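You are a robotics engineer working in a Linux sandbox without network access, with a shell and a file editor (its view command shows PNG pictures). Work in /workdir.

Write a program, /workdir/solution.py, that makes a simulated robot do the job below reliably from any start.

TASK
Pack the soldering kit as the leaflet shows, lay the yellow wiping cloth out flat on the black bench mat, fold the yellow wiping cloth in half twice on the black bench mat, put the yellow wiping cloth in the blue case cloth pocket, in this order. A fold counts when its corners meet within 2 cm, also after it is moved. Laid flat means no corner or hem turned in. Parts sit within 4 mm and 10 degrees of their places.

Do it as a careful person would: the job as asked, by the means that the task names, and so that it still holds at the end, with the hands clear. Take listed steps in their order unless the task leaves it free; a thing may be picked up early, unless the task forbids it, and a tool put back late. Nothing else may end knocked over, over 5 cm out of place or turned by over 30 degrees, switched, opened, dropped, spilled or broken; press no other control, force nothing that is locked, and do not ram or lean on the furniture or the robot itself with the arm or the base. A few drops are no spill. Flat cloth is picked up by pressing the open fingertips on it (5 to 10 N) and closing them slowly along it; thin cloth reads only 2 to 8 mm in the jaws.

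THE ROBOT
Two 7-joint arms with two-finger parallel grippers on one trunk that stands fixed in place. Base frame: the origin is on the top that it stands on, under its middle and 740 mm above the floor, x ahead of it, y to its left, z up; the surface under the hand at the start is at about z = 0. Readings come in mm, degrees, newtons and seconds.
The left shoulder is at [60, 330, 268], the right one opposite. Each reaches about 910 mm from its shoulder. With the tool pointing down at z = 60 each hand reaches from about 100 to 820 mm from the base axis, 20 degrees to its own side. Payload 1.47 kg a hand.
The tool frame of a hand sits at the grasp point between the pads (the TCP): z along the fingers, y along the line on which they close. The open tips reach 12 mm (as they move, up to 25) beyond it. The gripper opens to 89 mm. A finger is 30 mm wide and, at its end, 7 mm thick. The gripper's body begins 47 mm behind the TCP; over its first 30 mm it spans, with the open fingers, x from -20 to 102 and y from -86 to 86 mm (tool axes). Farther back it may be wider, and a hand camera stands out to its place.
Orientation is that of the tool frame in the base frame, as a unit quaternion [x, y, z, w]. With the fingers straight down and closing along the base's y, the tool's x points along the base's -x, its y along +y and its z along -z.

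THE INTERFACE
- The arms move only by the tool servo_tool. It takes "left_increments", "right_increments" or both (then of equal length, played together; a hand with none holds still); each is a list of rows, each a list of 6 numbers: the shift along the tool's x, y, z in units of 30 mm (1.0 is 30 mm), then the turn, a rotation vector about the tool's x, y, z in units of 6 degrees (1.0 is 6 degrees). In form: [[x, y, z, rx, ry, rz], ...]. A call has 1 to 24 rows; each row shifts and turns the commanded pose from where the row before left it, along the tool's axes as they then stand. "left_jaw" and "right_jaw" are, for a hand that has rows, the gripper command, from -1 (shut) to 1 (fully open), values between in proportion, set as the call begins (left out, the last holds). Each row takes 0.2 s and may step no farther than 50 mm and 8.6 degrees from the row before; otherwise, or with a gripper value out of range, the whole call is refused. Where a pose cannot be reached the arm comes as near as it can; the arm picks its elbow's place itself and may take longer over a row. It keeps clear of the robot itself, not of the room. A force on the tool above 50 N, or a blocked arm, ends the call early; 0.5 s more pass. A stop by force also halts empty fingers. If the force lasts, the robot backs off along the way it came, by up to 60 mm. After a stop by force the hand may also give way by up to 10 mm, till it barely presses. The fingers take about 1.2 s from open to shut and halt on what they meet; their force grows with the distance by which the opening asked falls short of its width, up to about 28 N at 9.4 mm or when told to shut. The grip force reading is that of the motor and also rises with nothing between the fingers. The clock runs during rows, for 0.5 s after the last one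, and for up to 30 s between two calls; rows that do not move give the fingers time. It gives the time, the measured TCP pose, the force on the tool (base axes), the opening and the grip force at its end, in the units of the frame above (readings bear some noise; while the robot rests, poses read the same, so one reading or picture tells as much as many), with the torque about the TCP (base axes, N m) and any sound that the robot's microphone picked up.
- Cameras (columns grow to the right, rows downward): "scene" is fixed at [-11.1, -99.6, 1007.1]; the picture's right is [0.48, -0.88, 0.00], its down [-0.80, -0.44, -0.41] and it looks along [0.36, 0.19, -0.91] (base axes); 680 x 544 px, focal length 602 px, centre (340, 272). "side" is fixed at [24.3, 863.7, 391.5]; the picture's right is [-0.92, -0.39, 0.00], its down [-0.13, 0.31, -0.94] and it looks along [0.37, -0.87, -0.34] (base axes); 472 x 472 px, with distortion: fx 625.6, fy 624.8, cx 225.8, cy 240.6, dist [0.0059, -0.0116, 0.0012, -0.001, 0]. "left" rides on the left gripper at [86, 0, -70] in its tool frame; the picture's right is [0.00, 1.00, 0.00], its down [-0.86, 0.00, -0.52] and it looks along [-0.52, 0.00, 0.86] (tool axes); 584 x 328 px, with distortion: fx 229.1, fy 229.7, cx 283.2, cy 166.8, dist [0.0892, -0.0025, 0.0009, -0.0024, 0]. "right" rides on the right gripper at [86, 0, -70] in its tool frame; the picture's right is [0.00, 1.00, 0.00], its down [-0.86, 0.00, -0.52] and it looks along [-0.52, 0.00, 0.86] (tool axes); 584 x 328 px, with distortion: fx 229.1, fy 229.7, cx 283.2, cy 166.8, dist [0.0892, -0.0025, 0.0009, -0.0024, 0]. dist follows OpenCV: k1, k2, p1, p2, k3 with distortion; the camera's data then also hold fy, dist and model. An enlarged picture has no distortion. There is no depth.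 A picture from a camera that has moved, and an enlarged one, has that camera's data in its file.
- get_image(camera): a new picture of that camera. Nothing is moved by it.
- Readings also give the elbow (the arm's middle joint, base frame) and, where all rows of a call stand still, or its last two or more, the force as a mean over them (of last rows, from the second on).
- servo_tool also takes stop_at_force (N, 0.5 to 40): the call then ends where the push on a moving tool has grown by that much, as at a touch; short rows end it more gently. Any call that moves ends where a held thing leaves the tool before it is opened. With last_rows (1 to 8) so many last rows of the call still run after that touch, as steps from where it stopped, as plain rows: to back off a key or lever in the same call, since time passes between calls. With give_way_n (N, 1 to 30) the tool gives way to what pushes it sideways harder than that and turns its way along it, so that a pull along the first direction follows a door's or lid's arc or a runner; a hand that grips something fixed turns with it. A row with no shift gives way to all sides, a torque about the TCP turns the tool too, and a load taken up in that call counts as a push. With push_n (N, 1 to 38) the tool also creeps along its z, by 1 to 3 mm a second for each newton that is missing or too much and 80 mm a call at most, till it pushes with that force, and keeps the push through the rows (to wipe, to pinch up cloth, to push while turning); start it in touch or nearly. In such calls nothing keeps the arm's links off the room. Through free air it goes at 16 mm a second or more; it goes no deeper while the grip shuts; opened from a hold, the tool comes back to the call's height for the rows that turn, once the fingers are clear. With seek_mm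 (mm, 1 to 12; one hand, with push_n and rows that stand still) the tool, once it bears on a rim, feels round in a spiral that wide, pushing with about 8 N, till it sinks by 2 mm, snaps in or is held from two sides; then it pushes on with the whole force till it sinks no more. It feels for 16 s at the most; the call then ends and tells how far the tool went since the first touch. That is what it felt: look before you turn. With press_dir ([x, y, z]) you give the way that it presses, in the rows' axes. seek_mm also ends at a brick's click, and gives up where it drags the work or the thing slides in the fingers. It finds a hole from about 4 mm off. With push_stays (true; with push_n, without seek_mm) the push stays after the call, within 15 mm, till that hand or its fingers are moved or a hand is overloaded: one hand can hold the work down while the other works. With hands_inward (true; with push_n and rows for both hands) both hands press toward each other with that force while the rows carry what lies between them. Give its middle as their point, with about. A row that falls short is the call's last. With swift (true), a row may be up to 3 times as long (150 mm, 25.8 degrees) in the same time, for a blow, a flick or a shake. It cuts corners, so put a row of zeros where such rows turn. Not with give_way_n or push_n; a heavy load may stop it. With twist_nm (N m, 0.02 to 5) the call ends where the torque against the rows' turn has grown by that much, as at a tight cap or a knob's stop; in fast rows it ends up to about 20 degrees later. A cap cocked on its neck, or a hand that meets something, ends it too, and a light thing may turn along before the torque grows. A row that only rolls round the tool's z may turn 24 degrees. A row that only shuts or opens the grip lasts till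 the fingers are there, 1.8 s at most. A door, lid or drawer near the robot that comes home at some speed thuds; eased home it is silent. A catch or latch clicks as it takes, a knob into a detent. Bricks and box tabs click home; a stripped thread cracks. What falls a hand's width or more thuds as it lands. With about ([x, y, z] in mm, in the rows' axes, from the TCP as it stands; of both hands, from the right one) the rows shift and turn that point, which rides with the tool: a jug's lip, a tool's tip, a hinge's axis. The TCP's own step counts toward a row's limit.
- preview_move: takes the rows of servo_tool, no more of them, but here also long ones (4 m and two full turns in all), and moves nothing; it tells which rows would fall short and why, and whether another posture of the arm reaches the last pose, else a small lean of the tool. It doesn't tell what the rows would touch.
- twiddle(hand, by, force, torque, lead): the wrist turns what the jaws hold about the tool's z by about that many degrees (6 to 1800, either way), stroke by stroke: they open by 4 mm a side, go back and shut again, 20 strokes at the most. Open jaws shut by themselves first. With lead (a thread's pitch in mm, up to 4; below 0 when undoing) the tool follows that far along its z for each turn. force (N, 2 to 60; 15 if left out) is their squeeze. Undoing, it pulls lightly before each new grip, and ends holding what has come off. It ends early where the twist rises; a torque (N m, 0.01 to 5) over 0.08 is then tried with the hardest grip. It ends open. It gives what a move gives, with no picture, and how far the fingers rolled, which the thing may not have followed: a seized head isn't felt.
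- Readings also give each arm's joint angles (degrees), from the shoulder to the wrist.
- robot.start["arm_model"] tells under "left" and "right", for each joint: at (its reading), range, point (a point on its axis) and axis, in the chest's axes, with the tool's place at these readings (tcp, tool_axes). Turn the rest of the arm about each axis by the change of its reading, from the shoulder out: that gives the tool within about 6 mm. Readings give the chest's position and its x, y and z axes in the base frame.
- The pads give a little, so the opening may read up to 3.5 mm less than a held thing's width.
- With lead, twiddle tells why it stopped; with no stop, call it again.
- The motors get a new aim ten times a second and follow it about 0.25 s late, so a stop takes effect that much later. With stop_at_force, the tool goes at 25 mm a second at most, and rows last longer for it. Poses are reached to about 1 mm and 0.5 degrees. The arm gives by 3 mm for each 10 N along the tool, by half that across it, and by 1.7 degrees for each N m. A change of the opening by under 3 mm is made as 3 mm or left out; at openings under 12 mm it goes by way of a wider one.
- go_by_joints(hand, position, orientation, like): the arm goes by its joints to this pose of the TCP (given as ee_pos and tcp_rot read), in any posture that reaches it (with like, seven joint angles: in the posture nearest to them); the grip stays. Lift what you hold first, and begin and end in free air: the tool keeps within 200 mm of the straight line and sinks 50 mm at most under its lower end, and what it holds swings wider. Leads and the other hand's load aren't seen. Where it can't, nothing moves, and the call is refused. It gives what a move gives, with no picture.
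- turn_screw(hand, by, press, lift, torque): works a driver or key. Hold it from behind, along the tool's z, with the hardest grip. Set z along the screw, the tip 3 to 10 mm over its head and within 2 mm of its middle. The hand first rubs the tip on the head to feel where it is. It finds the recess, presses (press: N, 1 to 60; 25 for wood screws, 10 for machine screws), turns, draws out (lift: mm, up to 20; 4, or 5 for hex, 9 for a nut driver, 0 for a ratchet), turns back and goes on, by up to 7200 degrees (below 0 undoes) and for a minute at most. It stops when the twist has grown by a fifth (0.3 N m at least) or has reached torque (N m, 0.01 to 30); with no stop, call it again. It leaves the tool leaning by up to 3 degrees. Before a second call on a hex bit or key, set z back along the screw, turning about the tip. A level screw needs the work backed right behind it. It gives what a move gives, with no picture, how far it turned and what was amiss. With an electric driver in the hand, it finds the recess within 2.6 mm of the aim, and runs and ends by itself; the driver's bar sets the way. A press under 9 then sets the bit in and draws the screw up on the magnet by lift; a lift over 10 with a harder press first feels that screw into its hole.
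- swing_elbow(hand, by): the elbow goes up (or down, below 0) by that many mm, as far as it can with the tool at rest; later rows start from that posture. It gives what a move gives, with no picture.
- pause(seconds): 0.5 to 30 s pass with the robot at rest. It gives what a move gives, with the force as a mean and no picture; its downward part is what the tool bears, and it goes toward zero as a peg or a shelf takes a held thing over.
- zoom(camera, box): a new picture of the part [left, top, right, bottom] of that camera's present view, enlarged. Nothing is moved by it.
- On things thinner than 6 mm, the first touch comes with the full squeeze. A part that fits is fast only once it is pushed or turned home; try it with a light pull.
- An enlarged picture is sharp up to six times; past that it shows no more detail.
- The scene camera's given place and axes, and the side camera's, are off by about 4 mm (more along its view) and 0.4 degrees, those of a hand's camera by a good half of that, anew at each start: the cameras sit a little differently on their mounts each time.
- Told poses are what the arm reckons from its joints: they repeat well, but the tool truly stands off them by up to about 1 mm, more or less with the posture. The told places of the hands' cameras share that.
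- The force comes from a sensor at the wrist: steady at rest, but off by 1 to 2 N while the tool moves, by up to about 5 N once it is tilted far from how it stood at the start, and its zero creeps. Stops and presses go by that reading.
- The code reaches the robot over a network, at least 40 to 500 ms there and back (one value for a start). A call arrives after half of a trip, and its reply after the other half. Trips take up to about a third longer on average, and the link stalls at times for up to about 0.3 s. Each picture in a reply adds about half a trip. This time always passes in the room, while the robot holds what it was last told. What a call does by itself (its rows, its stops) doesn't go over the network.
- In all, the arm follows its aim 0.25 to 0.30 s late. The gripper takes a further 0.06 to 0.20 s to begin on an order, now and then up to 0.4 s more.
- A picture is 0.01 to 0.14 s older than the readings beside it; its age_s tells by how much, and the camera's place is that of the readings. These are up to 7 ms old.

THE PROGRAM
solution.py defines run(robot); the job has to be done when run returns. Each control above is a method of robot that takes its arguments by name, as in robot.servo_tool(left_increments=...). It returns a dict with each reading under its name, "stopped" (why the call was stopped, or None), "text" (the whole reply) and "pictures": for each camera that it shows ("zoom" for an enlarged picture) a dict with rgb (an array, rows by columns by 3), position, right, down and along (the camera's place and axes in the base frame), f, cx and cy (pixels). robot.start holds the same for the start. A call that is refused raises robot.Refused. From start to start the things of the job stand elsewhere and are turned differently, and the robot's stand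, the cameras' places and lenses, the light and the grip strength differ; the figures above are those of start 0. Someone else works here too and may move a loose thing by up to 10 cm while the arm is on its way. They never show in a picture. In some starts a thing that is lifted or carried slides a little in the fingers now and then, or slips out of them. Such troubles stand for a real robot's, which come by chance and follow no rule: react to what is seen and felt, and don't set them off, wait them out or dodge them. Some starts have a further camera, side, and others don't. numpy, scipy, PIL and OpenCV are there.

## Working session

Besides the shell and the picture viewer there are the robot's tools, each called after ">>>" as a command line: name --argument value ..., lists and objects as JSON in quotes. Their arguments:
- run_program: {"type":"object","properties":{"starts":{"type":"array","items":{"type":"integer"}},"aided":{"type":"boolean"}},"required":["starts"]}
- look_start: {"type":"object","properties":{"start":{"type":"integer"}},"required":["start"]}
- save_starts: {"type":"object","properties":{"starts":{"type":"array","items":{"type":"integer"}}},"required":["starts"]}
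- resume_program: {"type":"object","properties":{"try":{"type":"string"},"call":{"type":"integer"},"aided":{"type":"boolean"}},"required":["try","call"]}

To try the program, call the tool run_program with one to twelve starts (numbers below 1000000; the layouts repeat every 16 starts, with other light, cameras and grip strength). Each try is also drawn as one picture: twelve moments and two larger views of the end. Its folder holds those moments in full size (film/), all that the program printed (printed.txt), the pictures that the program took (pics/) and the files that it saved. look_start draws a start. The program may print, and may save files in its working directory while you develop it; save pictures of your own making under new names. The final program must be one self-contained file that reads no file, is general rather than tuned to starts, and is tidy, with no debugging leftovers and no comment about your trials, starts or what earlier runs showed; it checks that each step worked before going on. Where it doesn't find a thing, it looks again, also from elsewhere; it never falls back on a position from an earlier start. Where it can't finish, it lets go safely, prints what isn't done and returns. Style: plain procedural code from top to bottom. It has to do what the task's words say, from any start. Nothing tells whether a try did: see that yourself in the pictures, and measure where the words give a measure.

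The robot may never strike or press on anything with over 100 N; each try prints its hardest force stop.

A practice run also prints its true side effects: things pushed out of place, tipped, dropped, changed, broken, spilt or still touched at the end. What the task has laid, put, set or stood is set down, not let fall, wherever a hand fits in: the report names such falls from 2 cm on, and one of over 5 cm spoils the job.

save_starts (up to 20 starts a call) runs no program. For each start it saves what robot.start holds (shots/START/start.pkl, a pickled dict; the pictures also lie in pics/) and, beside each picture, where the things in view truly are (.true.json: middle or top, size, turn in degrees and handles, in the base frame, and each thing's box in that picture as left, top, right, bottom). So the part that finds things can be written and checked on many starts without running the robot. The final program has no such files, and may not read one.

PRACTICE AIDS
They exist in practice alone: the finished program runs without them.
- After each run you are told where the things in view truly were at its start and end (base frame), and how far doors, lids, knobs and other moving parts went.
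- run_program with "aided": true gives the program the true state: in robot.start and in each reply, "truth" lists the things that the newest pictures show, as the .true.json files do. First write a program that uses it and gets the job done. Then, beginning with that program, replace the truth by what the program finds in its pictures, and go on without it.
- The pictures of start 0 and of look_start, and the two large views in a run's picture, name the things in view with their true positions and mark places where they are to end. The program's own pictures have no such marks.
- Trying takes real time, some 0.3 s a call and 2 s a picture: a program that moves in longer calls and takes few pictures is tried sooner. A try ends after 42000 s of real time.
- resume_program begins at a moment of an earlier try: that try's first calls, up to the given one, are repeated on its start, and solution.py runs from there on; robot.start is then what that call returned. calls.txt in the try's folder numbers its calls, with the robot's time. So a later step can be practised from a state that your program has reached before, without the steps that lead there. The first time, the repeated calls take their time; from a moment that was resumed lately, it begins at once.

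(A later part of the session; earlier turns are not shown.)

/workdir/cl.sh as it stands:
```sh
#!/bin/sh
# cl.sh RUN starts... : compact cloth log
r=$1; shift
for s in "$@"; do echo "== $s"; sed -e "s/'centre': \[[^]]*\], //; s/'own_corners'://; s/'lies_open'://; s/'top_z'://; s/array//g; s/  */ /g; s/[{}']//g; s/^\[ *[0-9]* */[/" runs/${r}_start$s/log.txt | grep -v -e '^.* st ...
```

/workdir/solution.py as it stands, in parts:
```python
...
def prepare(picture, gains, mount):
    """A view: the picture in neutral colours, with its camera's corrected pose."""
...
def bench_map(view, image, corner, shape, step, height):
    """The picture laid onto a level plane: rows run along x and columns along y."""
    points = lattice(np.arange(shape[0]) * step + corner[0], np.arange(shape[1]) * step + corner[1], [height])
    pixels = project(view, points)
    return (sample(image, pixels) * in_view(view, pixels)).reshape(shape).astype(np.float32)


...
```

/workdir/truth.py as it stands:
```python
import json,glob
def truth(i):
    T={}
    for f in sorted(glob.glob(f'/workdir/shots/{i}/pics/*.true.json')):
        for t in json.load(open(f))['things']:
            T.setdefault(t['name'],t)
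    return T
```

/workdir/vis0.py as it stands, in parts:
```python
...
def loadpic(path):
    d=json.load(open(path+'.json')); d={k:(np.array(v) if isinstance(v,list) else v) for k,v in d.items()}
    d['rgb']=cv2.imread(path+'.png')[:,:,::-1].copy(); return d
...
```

```bash
cd /workdir && cat src/f_pack.py; cat mock.py | head -80; cat mont.py; cat e0.py; nproc; free -g
```

```text
# ---------------------------------------------------------------- packing the kit

HOVER = 60
GRIP_MARGIN = 14
RELEASE_MARGIN = 7
PROBES = ([(0, 0), (1.6, 0), (-1.6, 0)], [(0, 0), (0, 1.5), (0, -1.5)], [(0, 0), (3.2, 0), (-3.2, 0)])


def grips(name, lying):
    """The ways to hold a part: the tool's pose in the part's frame, the width and a cost."""
    x, y, _ = PARTS[name]['size']
    if not is_round(name):
        choices = [(90, tilt, x, abs(tilt) / 10) for tilt in (0, 20, -20)] + [(0, tilt, y, 5) for tilt in (0, 25)]
    elif lying:
        choices = [(0, tilt, x, abs(tilt - 67) / 5) for tilt in (67, 75)]
    else:
        choices = [(0, tilt, x, abs(tilt) / 4) for tilt in (0, 12, 28)]
    for yaw, tilt, width, cost in choices:
        tip, sine, cosine = tip_reach(width), math.sin(math.radians(abs(tilt))), math.cos(math.radians(tilt))
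        back = (tip - 9) * sine
        if lying:
            back = max(back, tip * sine + FINGER_HALF * cosine - (width / 2 - 2))
        height = PARTS[name]['tips'] + tip * cosine + FINGER_HALF * sine - (2 if tilt and not lying else 0)
        yield pose_of((*(turn('z', yaw) @ [back * np.sign(tilt), 0, height]), yaw, tilt, 0)), width, cost


def levelled(name, pose):
    """A lying round part's pose, spun about its axis till its x points up."""
    if not is_round(name) or abs(pose[2, 2]) > .5:
        return pose
    across = unit(np.cross(pose[:3, 2], [0, 0, 1]))
    return frame(pose[:3, 3], np.column_stack([np.cross(across, pose[:3, 2]), across, pose[:3, 2]]))


def spun(pose, spin):
    return pose @ frame(rotation=turn('z', spin))


def with_part(name, grip, width):
    """The hand's boxes and one around the part that it holds."""
    points = apply(np.linalg.inv(grip), hull_of(name))
    return np.concatenate([hand_boxes(width), [[points.min(0), points.max(0)]]])


def wrist_cost(hand, goal):
    yaw = SIDE[hand] * goal[3]
    return math.inf if not -25 < yaw < 250 else max(0, 10 - yaw) / 15 + max(0, yaw - 110) / 60


def rise(name):
    """How far over its seat a part is held to be lined up."""
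    return foam_top(name) - CASE_FLOOR + 14


def plan_transfer(job, name):
    """Chooses a hand, a grip and routes that take a part from where it is to its recess."""
    part, target = levelled(name, job['parts'][name]), seat(name, job['case'])
    lying = abs(part[2, 2]) < .5
    points = obstacles(job, but=name)
    spins = range(0, 360, 15 if is_round(name) else 180)
    options = []
    for grip, width, grip_cost in grips(name, lying):
        ends = []
        for pose, choices, margin in ((part, [0] if lying else spins, GRIP_MARGIN), (target, spins, RELEASE_MARGIN)):
            boxes = hand_boxes(min(width + margin, FULL_OPENING))
            near = points[points[:, 2] > foam_top(name)] if pose is target else points
            rooms = [(spin, min(gap(frame((0, 0, lift)) @ spun(pose, spin) @ grip, boxes, near) for lift in (8, 35)))
                     for spin in choices]
            ends.append([(spin, 12 * max(0, 1 - room / 12) ** 2) for spin, room in rooms if room > 1.5])
        for hand in HANDS:
            for pick_spin, pick_cost in ends[0]:
                pick = stance_of(spun(part, pick_spin) @ grip, hand)
                for place_spin, place_cost in ends[1]:
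                    place = stance_of(spun(target, place_spin) @ grip, hand)
                    cost = (grip_cost + pick_cost + place_cost + wrist_cost(hand, pick) + wrist_cost(hand, place)
                            + abs(pick[3] - place[3]) / 150 + (stance(job, hand)[2] > 350))
                    for end in (pick, place):
                        wrist = apply(pose_of(end), [0, 0, -250])
                        stretch = np.hypot(wrist[0] - 60, wrist[1] - 330 * SIDE[hand])
                        cost += max(0, stretch - 640) / 12 + max(0, 190 - stretch) / 25
                    if lying:
                        cost += 4 * (1 - pose_of(place)[1, 2] * -SIDE[hand])
                    options.append(dict(cost=cost, hand=hand, grip=grip, width=width, pick=pick, place=place,
                                        pick_spin=pick_spin, place_spin=place_spin))
    options = sorted((plan for plan in options if plan['cost'] < math.inf), key=lambda plan: plan['cost'])
    for hand in dict.fromkeys(plan['hand'] for plan in options):
        park(job, [other(hand)])
        plan = first_workable(job, name, [plan for plan in options if plan['hand'] == hand])
        if plan:
            return {**plan, 'lying': lying}
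    return None


def first_workable(job, name, options):
    """The first of one hand's options that its arm can carry out, with its routes."""
    approaches, beyond = {}, set()
    vias = apply(job['case'], [(x, -CASE_HALF[1] - 45, 0) for x in (-140, 60)])[:, :2]
    for plan in options:
        hand, pick, place = plan['hand'], plan['pick'], plan['place']
        start, end = [tuple(np.round(each)) for each in (pick, place)]
        if end in beyond or len(beyond) + len(approaches) > 12:
            continue
        if start not in approaches:
            boxes = hand_boxes(min(plan['width'] + GRIP_MARGIN, FULL_OPENING))
            ways = routes(hand, stance(job, hand), pick + HOVER * UP, boxes, obstacles(job))
            approaches[start] = first_in_reach(job, hand, ways, after=[pick])
        if approaches[start]:
            boxes = with_part(name, plan['grip'], plan['width'])
            ways = routes(hand, pick, place + rise(name) * UP, boxes, obstacles(job, but=name), vias)
            carry = first_in_reach(job, hand, ways, [*approaches[start], pick], [place])
            if carry:
                return {**plan, 'approach': approaches[start], 'carry': carry}
            beyond.add(end)
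    return None


def pick_up(job, name, plan):
    """Goes to the part, looks at it once more and grips it. Returns whether it is held."""
    hand, width = plan['hand'], plan['width']
    spread = min(width + GRIP_MARGIN, FULL_OPENING)
    set_jaws(job, {hand: spread})
    go_along(job, hand, plan['approach'])
    view = take(job, hand)
    if not track(job, view, name):
        del job['parts'][name]
        return False
    for each in loose(job):
        if each != name:
            track(job, view, each, lambda places: np.linalg.norm(places[:, :2] - plan['pick'][:2], axis=1) < 130)
    part = levelled(name, job['parts'][name])
    spins = [plan['pick_spin']] if is_round(name) else (0, 180)
    pick = min((stance_of(spun(part, spin) @ plan['grip'], hand) for spin in spins),
               key=lambda each: abs(each[3] - plan['pick'][3]))
    room = gap(pose_of(pick + 8 * UP), hand_boxes(spread), obstacles(job, but=name))
    if np.abs(pick - plan['pick']).max() > 15 or room < .5:
        return False
    move(job, {hand: pick + (HOVER - 5) * UP})
    stopped = move(job, {hand: pick}, stop_at_force=6)
    there, sure = refit(close_view(job, hand, name, part), name, part, 5)
    log('  before grip', bool(stopped), sure, (there - part)[:3, 3])
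    if stopped or sure < .2 or np.linalg.norm((there - part)[:3, 3]) > 4:
        move(job, {hand: pick + HOVER * UP})
        return False
    set_jaws(job, {hand: width - 11})
    if not holds(job, hand, width):
        set_jaws(job, {hand: spread})
        move(job, {hand: pick + HOVER * UP})
        return False
    part = tool(job, hand) @ np.linalg.inv(plan['grip'])
    part[2, 3] = job['parts'][name][2, 3]
    fitted, sure = refit(close_view(job, hand, name, part), name, part, 2.5)
    log('  gripped', sure, np.linalg.inv(part)[:3] @ fitted[:, 3], opening(job, hand))
    plan['grip'] = np.linalg.inv(fitted if sure > .3 else part) @ tool(job, hand)
    return True


def holds(job, hand, width):
    return -5 < opening(job, hand) - width < 3


def close_view(job, hand, name, pose):
    size = np.array(PARTS[name]['size'])
    return take(job, hand, block_around(pose, size[:2] / 2 + 14, size[2]))


def measure_in_hand(job, name, plan):
    """The tool's pose in the held part's frame, allowing for a slide and a swing between the pads."""
    hand, grip = plan['hand'], plan['grip']
    expected = tool(job, hand) @ np.linalg.inv(grip)
    view = close_view(job, hand, name, expected)
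    across = unit(grip[:3, 1] * [1, 1, 0])
    pads = frame(apply(grip, (0, 0, 8)), np.column_stack([np.cross(across, [0, 0, 1]), across, [0, 0, 1]]))
    slips = lattice(range(-9, 10, 3) if plan['lying'] else [0], [0], range(-21, 10, 3), [0], range(-30, 31, 5), [0])
    poses = np.array([expected @ pads @ nudge(step) @ np.linalg.inv(pads) for step in slips])
    slipped = poses[(likeness(view, name, poses) - .002 * np.abs(slips).sum(1)).argmax()]
    freedom = (2, .3, 2, 0, 1.5, 0) if plan['lying'] else (.15, .15, 1.5, 0, .5, 0)
    fits = [snap([view], part_edges(name), guess, freedom, 3.5, pivot=pads) for guess in (expected, slipped)]
    part, _, support = fits[fits[1][2] > fits[0][2] + .1]
    for fit in fits:
        step = np.linalg.inv(pads) @ np.linalg.inv(expected) @ fit[0] @ pads
        log('  in hand', fit[2], step[:3, 3], Rotation.from_matrix(step[:3, :3]).as_rotvec(degrees=True), 'at', apply(fit[0], (0, 0, PARTS[name]['size'][2] / 2)))
    return np.linalg.inv(part) @ tool(job, hand) if support > .3 else grip


def creep(job, hand, goal, force):
    """Goes slowly to a stance, till the hand meets something."""
    here = stance(job, hand)
    count = math.ceil(np.linalg.norm((goal - here)[:3]) / 2 + .01)
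    return follow(job, {hand: np.linspace(here, goal, count + 1)[1:]}, stop_at_force=force)


def lower_in(job, hand, goal, depth, offsets):
    """Feels for the recess at these offsets from a stance that lies depth below its rim, and goes in."""
    for offset in offsets:
        aim = goal + np.r_[turn('z', goal[3])[:2, :2] @ offset, 0, 0, 0, 0]
        move(job, {hand: aim + (depth + 5) * UP}, 60)
        if not creep(job, hand, aim + max(depth - 6, 0) * UP, 3):
            stopped = move(job, {hand: aim}, stop_at_force=7)
            log('  lowered', offset, bool(stopped), stance(job, hand) - aim, job['reading'][hand + '_force'])
            if stance(job, hand)[2] < aim[2] + depth / 4:
                return True
        log('  rim', offset, stance(job, hand) - aim - depth * UP, job['reading'][hand + '_force'], job['reading'][hand + '_ft_torque'])
        move(job, {hand: np.r_[stance(job, hand)[:2], aim[2] + depth + 5, aim[3:]]}, 60)
    return False


def put_in(job, name, plan):
    """Lines the held part up with its recess, lowers it and lets go. Returns whether it went in."""
    hand, width = plan['hand'], plan['width']
    for offsets in PROBES:
        plan['grip'] = measure_in_hand(job, name, plan)
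        job['parts'][name] = tool(job, hand) @ np.linalg.inv(plan['grip'])
        view = take(job, hand)
        case, _, support = snap([view], case_edges(hiding(job, hand)), job['case'], (4, 4, 1.5, .2, .2, 1), 5)
        log('  case', support, case[:3, 3] - job['case'][:3, 3])
        goal = stance_of(spun(seat(name, case), plan['place_spin']) @ plan['grip'], hand)
        tips = apply(pose_of(goal), box_corners(hand_boxes(width + RELEASE_MARGIN)[[0, 3]]))[..., 2].min()
        short = max(0, foam_top(name) + case[2, 3] + 3 - tips)
        above = np.r_[goal[:2], stance(job, hand)[2], goal[3:]]
        went_in = lower_in(job, hand, goal + short * UP, foam_top(name) - CASE_FLOOR - short, offsets)
        if not holds(job, hand, width):
            return False
        if went_in:
            set_jaws(job, {hand: width + RELEASE_MARGIN})
            job['parts'][name] = seat(name, job['case'])
            move(job, {hand: withdrawn(job, name, hand)}, 100)
            log('  seated', *sits(job, take(job, hand), name))
            return True
        move(job, {hand: above})
    return False


def withdrawn(job, name, hand):
    """The stance that frees the open fingers from a part that stands in its recess."""
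    here = stance(job, hand)
    if here[4] > 45:
        return here + np.r_[-45 * tool(job, hand)[:3, 2], 0, 0, 0]
    return here + (PARTS[name]['size'][2] - PARTS[name]['tips'] + 15) * UP


def sits(job, view, name):
    """Whether a view shows the part in its recess."""
    target = seat(name, job['case'])
    pose, _, support = snap([view], part_edges(name), target, (2, 2, 2, 2, 2, 0), 3.5)
    top = (0, 0, PARTS[name]['size'][2])
    return support, apply(pose, top) - apply(target, top), likeness(view, name, pose[None])[0]


def put_back(job, name, plan):
    """Sets the held part down where it was taken from."""
    hand = plan['hand']
    goal = stance_of(plan['rest'] @ plan['grip'], hand)
    boxes = with_part(name, plan['grip'], plan['width'])
    way = route(stance(job, hand), goal + 25 * UP, boxes, obstacles(job, but=name))
    go_along(job, hand, way, 150)
    creep(job, hand, goal - 10 * UP, 4)
    set_jaws(job, {hand: plan['width'] + GRIP_MARGIN})
    move(job, {hand: stance(job, hand) + HOVER * UP})


def pack_part(job, name):
    for _ in range(6):
        if name not in job['parts'] and survey_parts(job, [name]):
            continue
        plan = plan_transfer(job, name)
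        if plan is None:
            log('NO WAY', name)
            return
        log(name, plan['hand'], round(plan['cost'], 1), plan['pick'], plan['place'], [round(way[2]) for way in plan['carry']])
        if not pick_up(job, name, plan):
            log('  not picked', job['reading']['stopped'], opening(job, plan['hand']))
            continue
        hand = plan['hand']
        plan['rest'] = tool(job, hand) @ np.linalg.inv(plan['grip'])
        carry = [np.r_[stance(job, hand)[:2], plan['carry'][0][2], stance(job, hand)[3:]]] + plan['carry'][1:]
        stopped = go_along(job, hand, carry, 150)
        log('  carried', stopped, opening(job, hand))
        if not stopped and holds(job, hand, plan['width']) and put_in(job, name, plan):
            job['packed'].append(name)
            return
        log('LOST', name, opening(job, hand), stance(job, hand))
        if holds(job, hand, plan['width']):
            put_back(job, name, plan)
        del job['parts'][name]
    log('NOT PACKED', name)


def pack_kit(job):
    survey_case(job)
    log('case', job['case'][:3, 3], heading(job['case']), [m[:3, 3] for m in job['mounts'].values()])
    log('missing', survey_parts(job, list(PARTS)))
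    for name in PARTS:
        pack_part(job, name)

"""Dry run of solution.py against a kinematic stand-in (start pictures only)."""
import pickle, sys, os, json, glob, numpy as np
from scipy.spatial.transform import Rotation as R
class Mock:
    class Refused(Exception): pass
    def __init__(s, n):
        s.start = pickle.load(open('/workdir/shots/%d/start.pkl' % n, 'rb'))
        d = json.load(open(glob.glob('/workdir/shots/%d/pics/*scene*.true.json' % n)[0]))
        s.start['truth'] = d if isinstance(d, list) else d['things']
        s.r = dict(s.start); s.r['stopped'] = None
    def reply(s, **k): return {**s.r, 'text': '', **k}
    def servo_tool(s, **k):
        lens = {len(k[h + '_increments']) for h in ('left', 'right') if h + '_increments' in k}
        assert len(lens) == 1 and 1 <= max(lens) <= 24, lens
        for h in ('left', 'right'):
            p, q = np.array(s.r[h + '_ee_pos'], float), R.from_quat(s.r[h + '_tcp_rot'])
            for row in k.get(h + '_increments', []):
                row = np.array(row)
                if np.linalg.norm(row[:3]) * 30 > 50 or np.linalg.norm(row[3:]) * 6 > 8.6: raise s.Refused('row too long %s' % row)
                p = p + q.apply(row[:3] * 30); q = q * R.from_rotvec(row[3:] * 6, degrees=True)
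            s.r[h + '_ee_pos'], s.r[h + '_tcp_rot'] = p.tolist(), q.as_quat().tolist()
            if h + '_jaw' in k: s.r[h + '_opening'] = max((k[h + '_jaw'] + 1) * 44.5, 2.3)
        s.r['time'] += .5 + .2 * max(lens)
        return s.reply()
    def get_image(s, camera): return s.reply()
    def zoom(s, camera, box): return s.reply(pictures={'zoom': s.start['pictures'][camera]})
    def pause(s, seconds): return s.reply()
    def preview_move(s, **k): return s.reply()
    def go_by_joints(s, **k): return s.reply()
for n in map(int, sys.argv[1:]):
    d = '/tmp/mock/x_start%d' % n; os.makedirs(d, exist_ok=True); os.chdir(d)
    for f in glob.glob('*.txt'): os.remove(f)
    g = {}; exec(compile(open('/workdir/solution.py').read(), 'solution.py', 'exec'), g)
    m = Mock(n % 16); g['run'](m); print(n, 'ok, sim', round(m.r['time']))
import sys, glob, cv2, numpy as np
def mont(files, out, cols, w):
    ims=[]
    for f in files:
        im=cv2.imread(f); h=int(im.shape[0]*w/im.shape[1]); im=cv2.resize(im,(w,h),interpolation=cv2.INTER_AREA)
        cv2.putText(im,f.split('/')[-3][-7:]+' '+f.split('/')[-1][:-4] if f.count('/')>1 else f,(3,12),0,.42,(255,255,255),1); ims.append(im)
    H=max(i.shape[0] for i in ims); ims=[np.pad(i,((0,H-i.shape[0]),(0,0),(0,0))) for i in ims]
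    while len(ims)%cols: ims.append(0*ims[0])
    cv2.imwrite(out,np.vstack([np.hstack(ims[i:i+cols]) for i in range(0,len(ims),cols)]))
if __name__=='__main__':
    mont(sys.argv[4:],sys.argv[1],int(sys.argv[2]),int(sys.argv[3]))
import base64
def restore(robot):
    job = pickle.loads(base64.b64decode(_JOB))
    for c in job['cameras'].values(): c['rgb'] = np.zeros(c['rgb'], np.float32)
    job['robot'] = Spy(robot)
    job['reading'] = job['robot'].pause(seconds=.5)
    return job
def truth_cloth(job, camera='scene', label=''):
    if camera == 'scene':
        whole = job['cameras'][camera]
        px = project(whole, block_around(job['mat'] @ frame((0, -40, 0)), (190, 240), 30)) if label[:1] != 'P' else project(whole, block_around(job['case'], (190, 130), 30))
        size = np.array([680, 544]); half = min(max(np.ptp(px, axis=0) / size), 1) * size / 2
        mid = np.clip((px.min(0) + px.max(0)) / 2, half, size - half)
        r = job['robot'].zoom(camera='scene', box=[int(v) for v in np.r_[mid - half, mid + half]])
    else:
        r = job['robot'].get_image(camera=camera)
    for t in r.get('truth') or []:
        if t['name'] == 'yellow wiping cloth':
            log(label, {k: (np.array(v).astype(int).tolist() if isinstance(v, list) else v) for k, v in t.items() if k not in ('box', 'name', 'corners')})
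            return np.array(t['own_corners'])
    log(label, 'no truth')
def A(*a): return np.array(a, float)
def press_shut(job, hands, force=7):
    rows = {h + '_increments': [[0.0] * 6] * 2 for h in hands}
    job['reading'] = job['robot'].servo_tool(**rows, push_n=force)
    rows = {h + '_increments': [[0.0] * 6] * 7 for h in hands}
    job['reading'] = job['robot'].servo_tool(**rows, push_n=force, **{h + '_jaw': -1.0 for h in hands})
    log('pinch', [(stance(job, h), opening(job, h), job['reading'][h + '_force']) for h in hands], job['reading']['stopped'])
def goto(job, goals, speed=150):
    s = move(job, goals, speed)
    off = {h: np.abs(stance(job, h) - g).max() for h, g in goals.items()}
    if s or max(off.values()) > 3: log('OFF', s, {h: stance(job, h) - g for h, g in goals.items()})
2
               total        used        free      shared  buff/cache   available
Mem:               3           0           3           0           0           3
Swap:              0           0           0
```

View /workdir/start0/pics/000_scene.png

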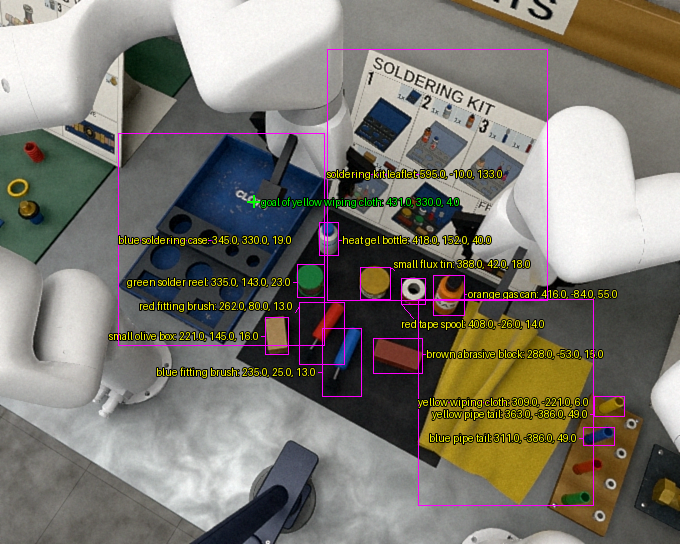

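```bash
cd /workdir && ls runs | tail -12; ./cl.sh 031 15 31 | cut -c1-200; ls runs/031_start15/pics | grep -v json | tr '\n' ' '
```

```text
030_start3
030_start5
030_start8
031_start0
031_start12
031_start15
031_start16
031_start28
031_start31
031_start48
031_start60
031_start63
== 15
[3.6 #4] calibrate scene 0.99 [-2.8 -3.9 -3.3]
[130.3 #51] rewinding right [-77.0, -22.0, 25.9, 112.8, 9.4, 87.5, 156.6]
[137.5 #54] cloth [[174, -246], [168, -424], [436, -452], [448, -220]] area 0.626
[137.5 #54] true [[175, -248, 3], [168, -427, 1], [441, -454, 1], [446, -219, 4]] 31.0 0.64
[152.2 #60] drag None
[161.4 #66] cloth [[198, -240], [198, -410], [470, -426], [444, -132]] area 0.686
[161.4 #66] true [[196, -257, 3], [199, -414, 1], [475, -427, 1], [436, -126, 4]] 24.0 0.71
[175.7 #73] pinched 30 False 0 [(2.4, 27.7), (2.4, 28.1)]
[189.3 #80] RESULT W 30 inset 17 stay held [(-1, 20), (0, 14)] open [(18, 7), (27, 17)] end [(19, 3), (27, 17)] far [[-22, 3], [-17, 3]] 27.0 0.92
[200.1 #86] cloth [[194, 56], [186, -246], [452, -250], [470, 52]] area 0.887
[200.1 #86] true [[458, 54, 3], [453, -251, 3], [188, -245, 17], [196, 56, 3]] 27.0 0.92
[212.7 #93] pinched 30 False 0 [(1.6, 27.5), (2.4, 27.8)]
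[227.6 #101] RESULT W 30 inset 17 low held [(-10, 22), (0, 15)] open [(3, 25), (26, 17)] end [(37, 7), (32, 16)] far [[-23, 3], [-18, 3]] 18.0 0.97
[238.4 #107] cloth [[178, 66], [184, -248], [450, -264], [456, 52]] area 0.934
[238.4 #107] true [[178, 66, 7], [183, -247, 16], [452, -264, 3], [457, 53, 3]] 18.0 0.97
[250.8 #114] pinched 30 False 0 [(2.4, 28.6), (2.4, 28.0)]
[265.8 #122] RESULT W 30 inset 17 arc held [(-1, 12), (0, 15)] open [(2, 7), (34, 16)] end [(53, 15), (34, 16)] far [[-53, 4], [-30, 3]] 32.0 0.92
[276.0 #127] rewinding left [94.3, -92.7, -26.0, 102.8, -70.7, 152.2, -122.6]
[278.1 #128] rewinding right [76.4, -81.5, -39.9, 105.3, -61.4, 133.9, -132.6]
[279.9 #130] cloth [[166, 48], [180, -250], [442, -248], [424, 86]] area 0.903
[279.9 #130] true [[422, 88, 4], [445, -247, 3], [181, -250, 16], [162, 41, 15]] 32.0 0.92
[292.3 #137] pinched 30 False 0 [(1.9, 27.5), (2.4, 28.0)]
[307.2 #145] RESULT W 30 inset 17 flick held [(1, 14), (0, 15)] open [(14, 4), (25, 16)] end [(15, 4), (27, 16)] far [[-26, 3], [-16, 3]] 16.0 0.98
[318.2 #151] cloth [[198, 64], [190, -264], [458, -284], [478, 16]] area 0.960
[318.2 #151] true [[200, 66, 4], [188, -263, 16], [459, -284, 3], [449, 25, 3]] 16.0 0.98
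[331.0 #158] pinched 30 False 0 [(1.9, 28.2), (2.4, 27.6)]
[346.3 #166] RESULT W 30 inset 17 mid held [(-2, 7), (0, 14)] open [(-2, 5), (17, 16)] end [(13, 15), (25, 17)] far [[-16, 3], [-15, 8]] 17.0 1.0
[356.8 #172] cloth [[198, 86], [192, -248], [458, -244], [464, 88]] area 0.979
[356.8 #172] true [[460, 92, 8], [459, -244, 3], [190, -247, 17], [202, 76, 15]] 17.0 1.0
[369.1 #179] pinched 30 False 0 [(1.9, 28.4), (2.4, 27.9)]
[382.5 #186] RESULT W 30 inset 17 stay held [(-1, 23), (2, 15)] open [(39, 3), (33, 17)] end [(39, 3), (33, 17)] far [[-35, 3], [-24, 3]] 17.0 1.0
[393.1 #191] rewinding left [88.1, -89.8, -30.9, 103.9, -67.8, 145.9, -125.6]
[395.2 #193] cloth [[174, 64], [184, -262], [450, -276], [442, 60]] area 0.973
[395.2 #193] true [[176, 64, 3], [182, -262, 17], [451, -277, 3], [440, 47, 3]] 17.0 1.0
== 31
[3.7 #4] calibrate scene 1.0 [-0.4 -5.5 -0.3]
[133.4 #51] rewinding right [-74.0, -21.7, 23.7, 113.1, 8.4, 87.0, 157.7]
[140.8 #54] cloth [[174, -246], [168, -424], [440, -452], [450, -222]] area 0.635
[140.8 #54] true [[175, -248, 3], [168, -427, 1], [441, -454, 1], [446, -219, 4]] 31.0 0.64
[149.1 #56] OFF 150 None left: ([ 0.8, -1.2, 4.3, -0.1, 0.2, -0. ])
[156.9 #60] drag None
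[166.7 #66] cloth [[198, -238], [202, -412], [476, -426], [452, -138]] area 0.694
[166.7 #66] true [[195, -251, 3], [202, -415, 1], [478, -427, 1], [434, -128, 3]] 27.0 0.7
[175.0 #68] OFF 150 None left: ([ 0.8, 3.6, -2.1, 0.1, 1.4, -0.2]), right: ([ 0.4, -7. , 0.8, -0.8, 1.7, 0.2])
[176.9 #69] OFF 25 None left: ([-0.1, 7. , -2.7, -0.2, 0.5, 0.1]), right: ([-0.7, -5.9, 0.6, -0.3, 0.9, -0.2])
[178.3 #70] OFF 0 None left: ([ 1.7, 5.8, -2.4, 0.1, 0.8, -0.1]), right: ([ 0.8, -6.2, 1.2, -0.6, 1. , 0.1])
[182.7 #73] pinched 30 False 0 [(1.9, 22.7), (0.0, 18.6)]
[187.0 #76] OFF 150 None right: ([-0.9, 23. , -3.9, 1.5, -4. , -0. ])
[188.9 #77] OFF 25 None right: ([1.1, 3.6, 4.1, 0.8, 0.8, 0.3])
[190.2 #78] OFF 0 None right: ([ 2.8, 4.2, 11.7, 1.2, 3.1, 0.9])
[194.5 #81] pinched 44 False 0 [(0.0, 16.9)]
[208.2 #89] Traceback (most recent call last):
 File "solution.py", line 1560, in run
 try: _exp(robot)
 ~~~~^^^^^^^
 File "solution.py", line 1556, in run
 look_at_cloth(job)
 ~~~~~~~~~~~~~^^^^^
 File "solution.py", line 1176, in look_at_cloth
 raise Unfinished(the cloth was not found)
<run_path>.Unfinished: the cloth was not found

000_left.png 000_right.png 000_scene.png 000_side.png 002_scene.png 003_scene.png 004_zoom.png 072_zoom.png 073_scene.png 086_zoom.png 087_scene.png 099_left.png 101_left.png 103_left.png 110_zoom.png 122_left.png 124_left.png 128_left.png 135_zoom.png 146_left.png 148_left.png 151_left.png 160_zoom.png 172_left.png 174_left.png 177_left.png 184_zoom.png 195_left.png 197_left.png 200_left.png 207_zoom.png 218_left.png 220_left.png 222_left.png 229_zoom.png 
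```

```bash
cd /workdir && python3 mont.py v/m.png 2 680 runs/031_start15/pics/{184,207,229}_zoom.png runs/031_start15/pics/222_left.png
```

```text
(no output)
```

View /workdir/v/m.png

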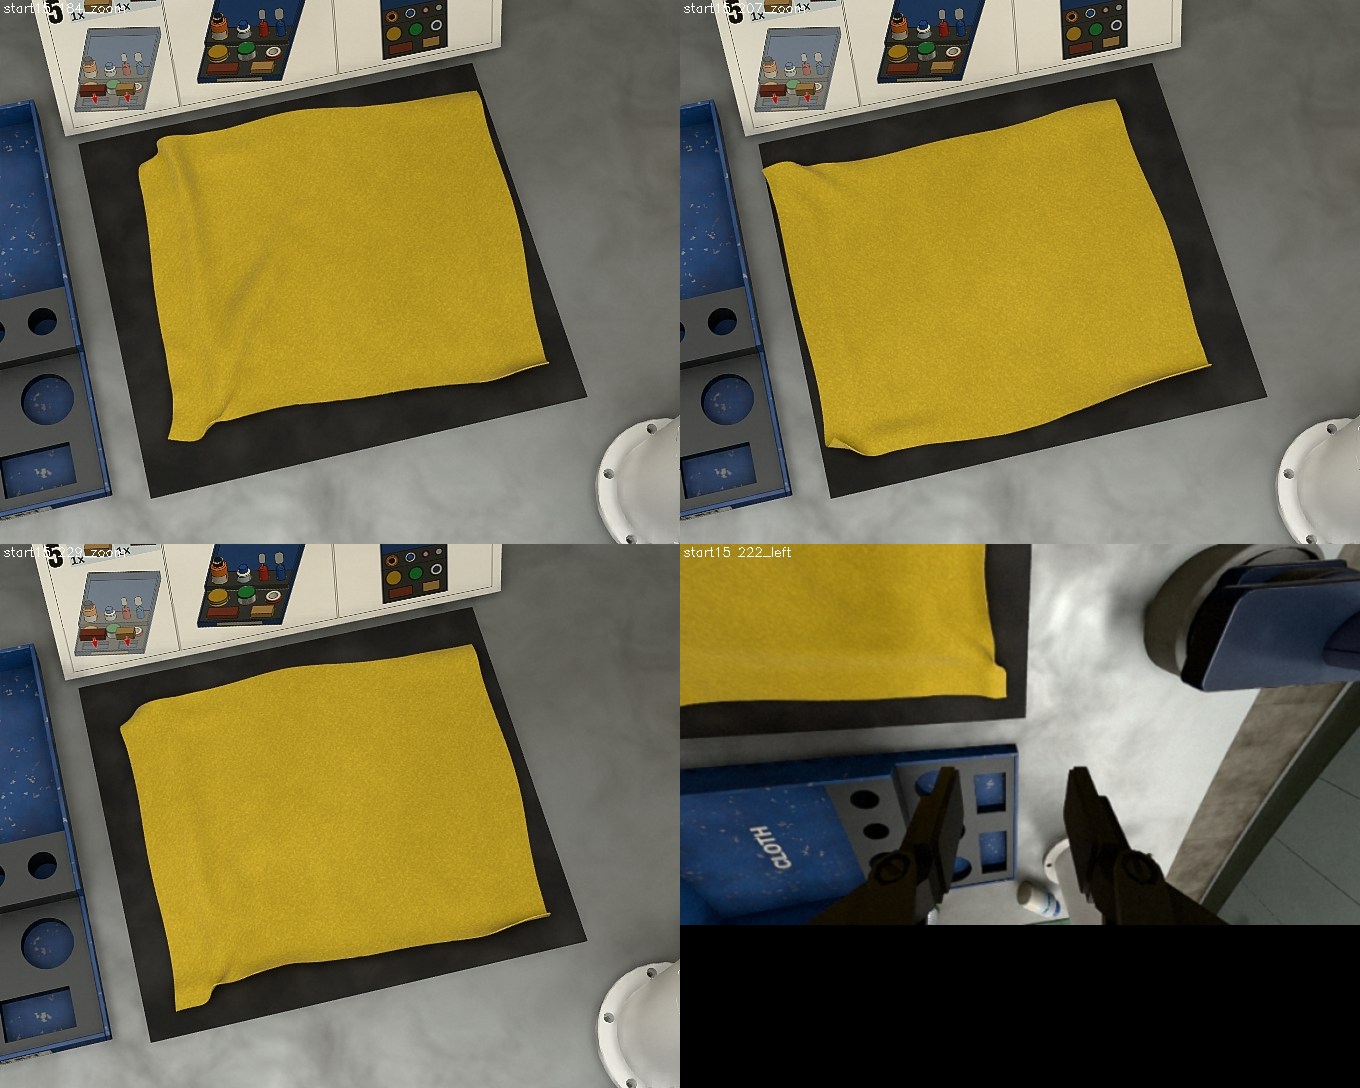

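```bash
cd /workdir && ls runs/018_start12/pics | grep -v json | tail -8 | tr '\n' ' '; cat runs/018_start12/log.txt | tail -8 | cut -c1-220; grep -n "drag\|def " e4.py e5.py | head -20; cat rr.py; cat dev.py
```

```text
280_scene.png 282_zoom.png 290_left.png [   7 371.5 #2] start {'centre': [309, -221, 6], 'top_z': 31.0, 'own_corners': [[175, -148, 3], [168, -327, 1], [441, -354, 1], [446, -119, 4]], 'lies_open': 0.64}
[  66 385.2 #8] [427.3 -24.9  28.2  89.8   0.8  -0.2] [0.4, -2.8, 5.6]
[  80 387.6 #9] OFF None {'left': array([-0.5,  2.9, -3.7, -0. , -0.6,  0.1])}
[  82 387.6 #10] dragged {'centre': [325, -199, 5], 'top_z': 24.0, 'own_corners': [[197, -149, 3], [175, -315, 1], [448, -363, 1], [444, -26, 4]], 'lies_open': 0.79}
[ 213 402.6 #17] pinch (34, 7, 1) 2.2 [[(4.5, 2.2), (3.2, 0.7)], [(2.5, 23.6), (0.0, 19.4)]] [(2.5, 24.2), (0.0, 19.7)] True
e4.py:1:def arc(job, ends, height, count=16):
e4.py:8:def run(robot):
e4.py:21:    def both(x, z, y=m[1], half=half): return {'left': A(x, y + half, z, 0, 0, 0), 'right': A(x, y - half, z, -90, 0, 0)}
e5.py:1:def run(robot):
# replay helpers: the pictures, truths and calibrations of a run
from dev import *
import re,ast,os
def log(*a): pass
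import dev; dev.log=log
class Run:
    def __init__(s,d):
        s.d=d=d if '/' in d else 'runs/'+d
        s.T={int(l.split(' ',1)[0]):{t[0]:t[1:] for t in ast.literal_eval(l.split(' ',1)[1])} for l in open(d+'/truth.txt')} if os.path.exists(d+'/truth.txt') else {}
        calls=[(int(l.split()[0][1:]),re.search(r"'camera': '(\w+)'",l).group(1)) for l in open(d+'/spy.txt') if l.split()[1] in('get_image','zoom')]
        fs=[f[:-4] for f in sorted(glob.glob(d+'/pics/*.png'),key=lambda f:int(os.path.basename(f).split('_')[0])) if '/000_' not in f]
        s.pics={n:(c,f) for (n,c),f in zip(calls,fs)}
        s.g={c:white_gains(loadpic(d+'/pics/000_'+c)['rgb']) for c in('scene','left','right')}
        s.m={c:np.eye(4) for c in s.g}
        s.log=[(int(re.search(r'#(\d+)',l).group(1)),l.split('] ',1)[1].rstrip()) for l in open(d+'/log.txt') if l.startswith('[')]
        if os.path.exists(d+'/mounts.pkl'): s.m,s.case=lp(d+'/mounts.pkl')
    def view(s,n):
        c,f=s.pics[n]; return prepare(loadpic(f),s.g[c],s.m[c])
    def calibrate(s):
        ns=[n for n,(c,f) in s.pics.items() if 'zoom' in f][:5]
        vs=[s.view(n) for n in ns[:3]]
        s.case,s.m['left'],_=snap(vs,case_edges(),find_case(vs[-1])[0],(20,20,0,0,0,5),10,(2,2,2,.2,.2,.2))
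        _,s.m['scene'],_=snap([s.view(ns[3])],case_edges(),s.case,(0,)*6,15,(4,4,6,.4,.4,.4))
        _,s.m['right'],_=snap([s.view(ns[4])],case_edges(),s.case,(0,)*6,15,(2,2,2,.2,.2,.2))
        pickle.dump((s.m,s.case),open(s.d+'/mounts.pkl','wb'))
    def true(s,n,name):
        t=s.T.get(n,{}).get(TRUE[name])
        return t and truepose(name,dict(centre=t[0],yaw=t[1]))
# offline helpers on top of the program's own sources
import glob, pickle, json
for _f in sorted(glob.glob('/workdir/src/[a-y]_*.py')): exec(compile(open(_f).read(),_f,'exec'))
from truth import truth
from vis0 import tile, save, lp, loadpic
np.set_printoptions(precision=2,suppress=True,linewidth=160)
TRUE={'gel bottle':'heat gel bottle','gas can':'orange gas can','red brush':'red fitting brush','blue brush':'blue fitting brush','tape spool':'red tape spool','solder reel':'green solder reel','flux tin':'small flux tin','olive box':'small olive box','abrasive block':'brown abrasive block'}
def truepose(n,t):
    h=PARTS[n]['size'][2]
    if 'brush' in n: R=turn('z',t['yaw']+90)@turn('y',-90)
    else: R=turn('z',t['yaw']-90)
    return frame(t['centre'],R)@frame((0,0,-h/2))
def overlay(view,edges,pose,im=None,col=(0,255,255)):
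    im=np.clip(view['rgb'],0,255).astype(np.uint8) if im is None else im
    for c,P,N in edges(view,pose):
        for u,v in project(view,apply(pose,P)): cv2.circle(im,(int((u-.5)*8),int((v-.5)*8)),6,col,-1,cv2.LINE_AA,3)
    return im
```

```bash
cd /workdir && cat > plan.py <<'E'
# plan view (x up, y left) of a scene picture with a 50 mm grid
from dev import *
def plan(f,x0=120,x1=500,y0=-400,y1=220,s=1.5,z=3,gain=1.0):
    v=prepare(loadpic(f[:-4] if f.endswith('.png') else f),np.ones(3),np.eye(4))
    n,m=int((x1-x0)*s),int((y1-y0)*s)
    im=np.dstack([bench_map(v,v['rgb'][...,c],(x0,y0),(n,m),1/s,z) for c in range(3)])[::-1,::-1]
    im=np.clip(im*gain,0,255).astype(np.uint8).copy()
    for x in range(-(-x0//50)*50,x1,50):
        cv2.putText(im,str(x),(0,int((x1-x)*s)),0,.35,(255,255,255),1)
        for y in range(-(-y0//50)*50,y1,50): cv2.circle(im,(int((y1-y)*s),int((x1-x)*s)),1,(255,0,0),-1)
    for y in range(-(-y0//50)*50,y1,50): cv2.putText(im,str(y),(int((y1-y)*s)-10,10),0,.35,(255,255,255),1)
    return im[...,::-1].copy()
def sheet(ims,out,cols):
    ims=list(ims)
    while len(ims)%cols: ims.append(0*ims[0])
    cv2.imwrite(out,np.vstack([np.hstack(ims[i:i+cols]) for i in range(0,len(ims),cols)]))
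E
python3 -c "
from plan import *
import os
print(os.listdir('runs/018_start12/pics'))
sheet([plan('runs/031_start15/pics/072_zoom',140,500,-480,-100,1.7),plan('runs/031_start15/pics/086_zoom',140,500,-480,-100,1.7),plan('runs/018_start12/pics/282_zoom',140,500,-380,0,1.7)],'v/m.png',3)"; grep -n -B3 -A12 "dragged" runs/018_start12/solution.py 2>/dev/null | tail -30
```

```text
['290_left.json', '282_zoom.json', '280_scene.json', '282_zoom.png', '280_scene.png', '290_left.png']
1329-    move(job, {'left': stance(job, 'left') + A(0, 100, 0, 0, 0, 0)}, 80, push_n=5)
1330-    log(stance(job, 'left'), job['reading']['left_force'])
1331-    goto(job, {'left': stance(job, 'left') + 150 * UP})
1332:    c = truth_cloth(job, 'left', 'dragged')
1333-    g = {'right': at('right', corner_spot(c, 2, 3, 1, 17, W / 2 + 5, 5), -90, width=W), 'left': at('left', corner_spot(c, 3, 2, 0, 17, W / 2 + 5, 7), 90, width=W)}
1334-    if pinch(job, g, W, 7, 150, 1): return
1335-    truth_cloth(job, 'left', 'pinched')
1336-    def both(x, z, y=m[1], half=143): return {'left': A(x, y + half, z, 90, 0, 0), 'right': A(x, y - half, z, -90, 0, 0)}
1337-    goto(job, both(400, 110, m[1] - 170, 140))
1338-    goto(job, both(300, 320, m[1] - 130))
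1339-    goto(job, both(185, 320))
1340-    truth_cloth(job, 'scene', 'hanging')
1341-    goto(job, both(185, 262), 100)
1342-    goto(job, both(390, 70), 100)
1343-    goto(job, both(430, 33), 60)
1344-    truth_cloth(job, 'left', 'laid')
```

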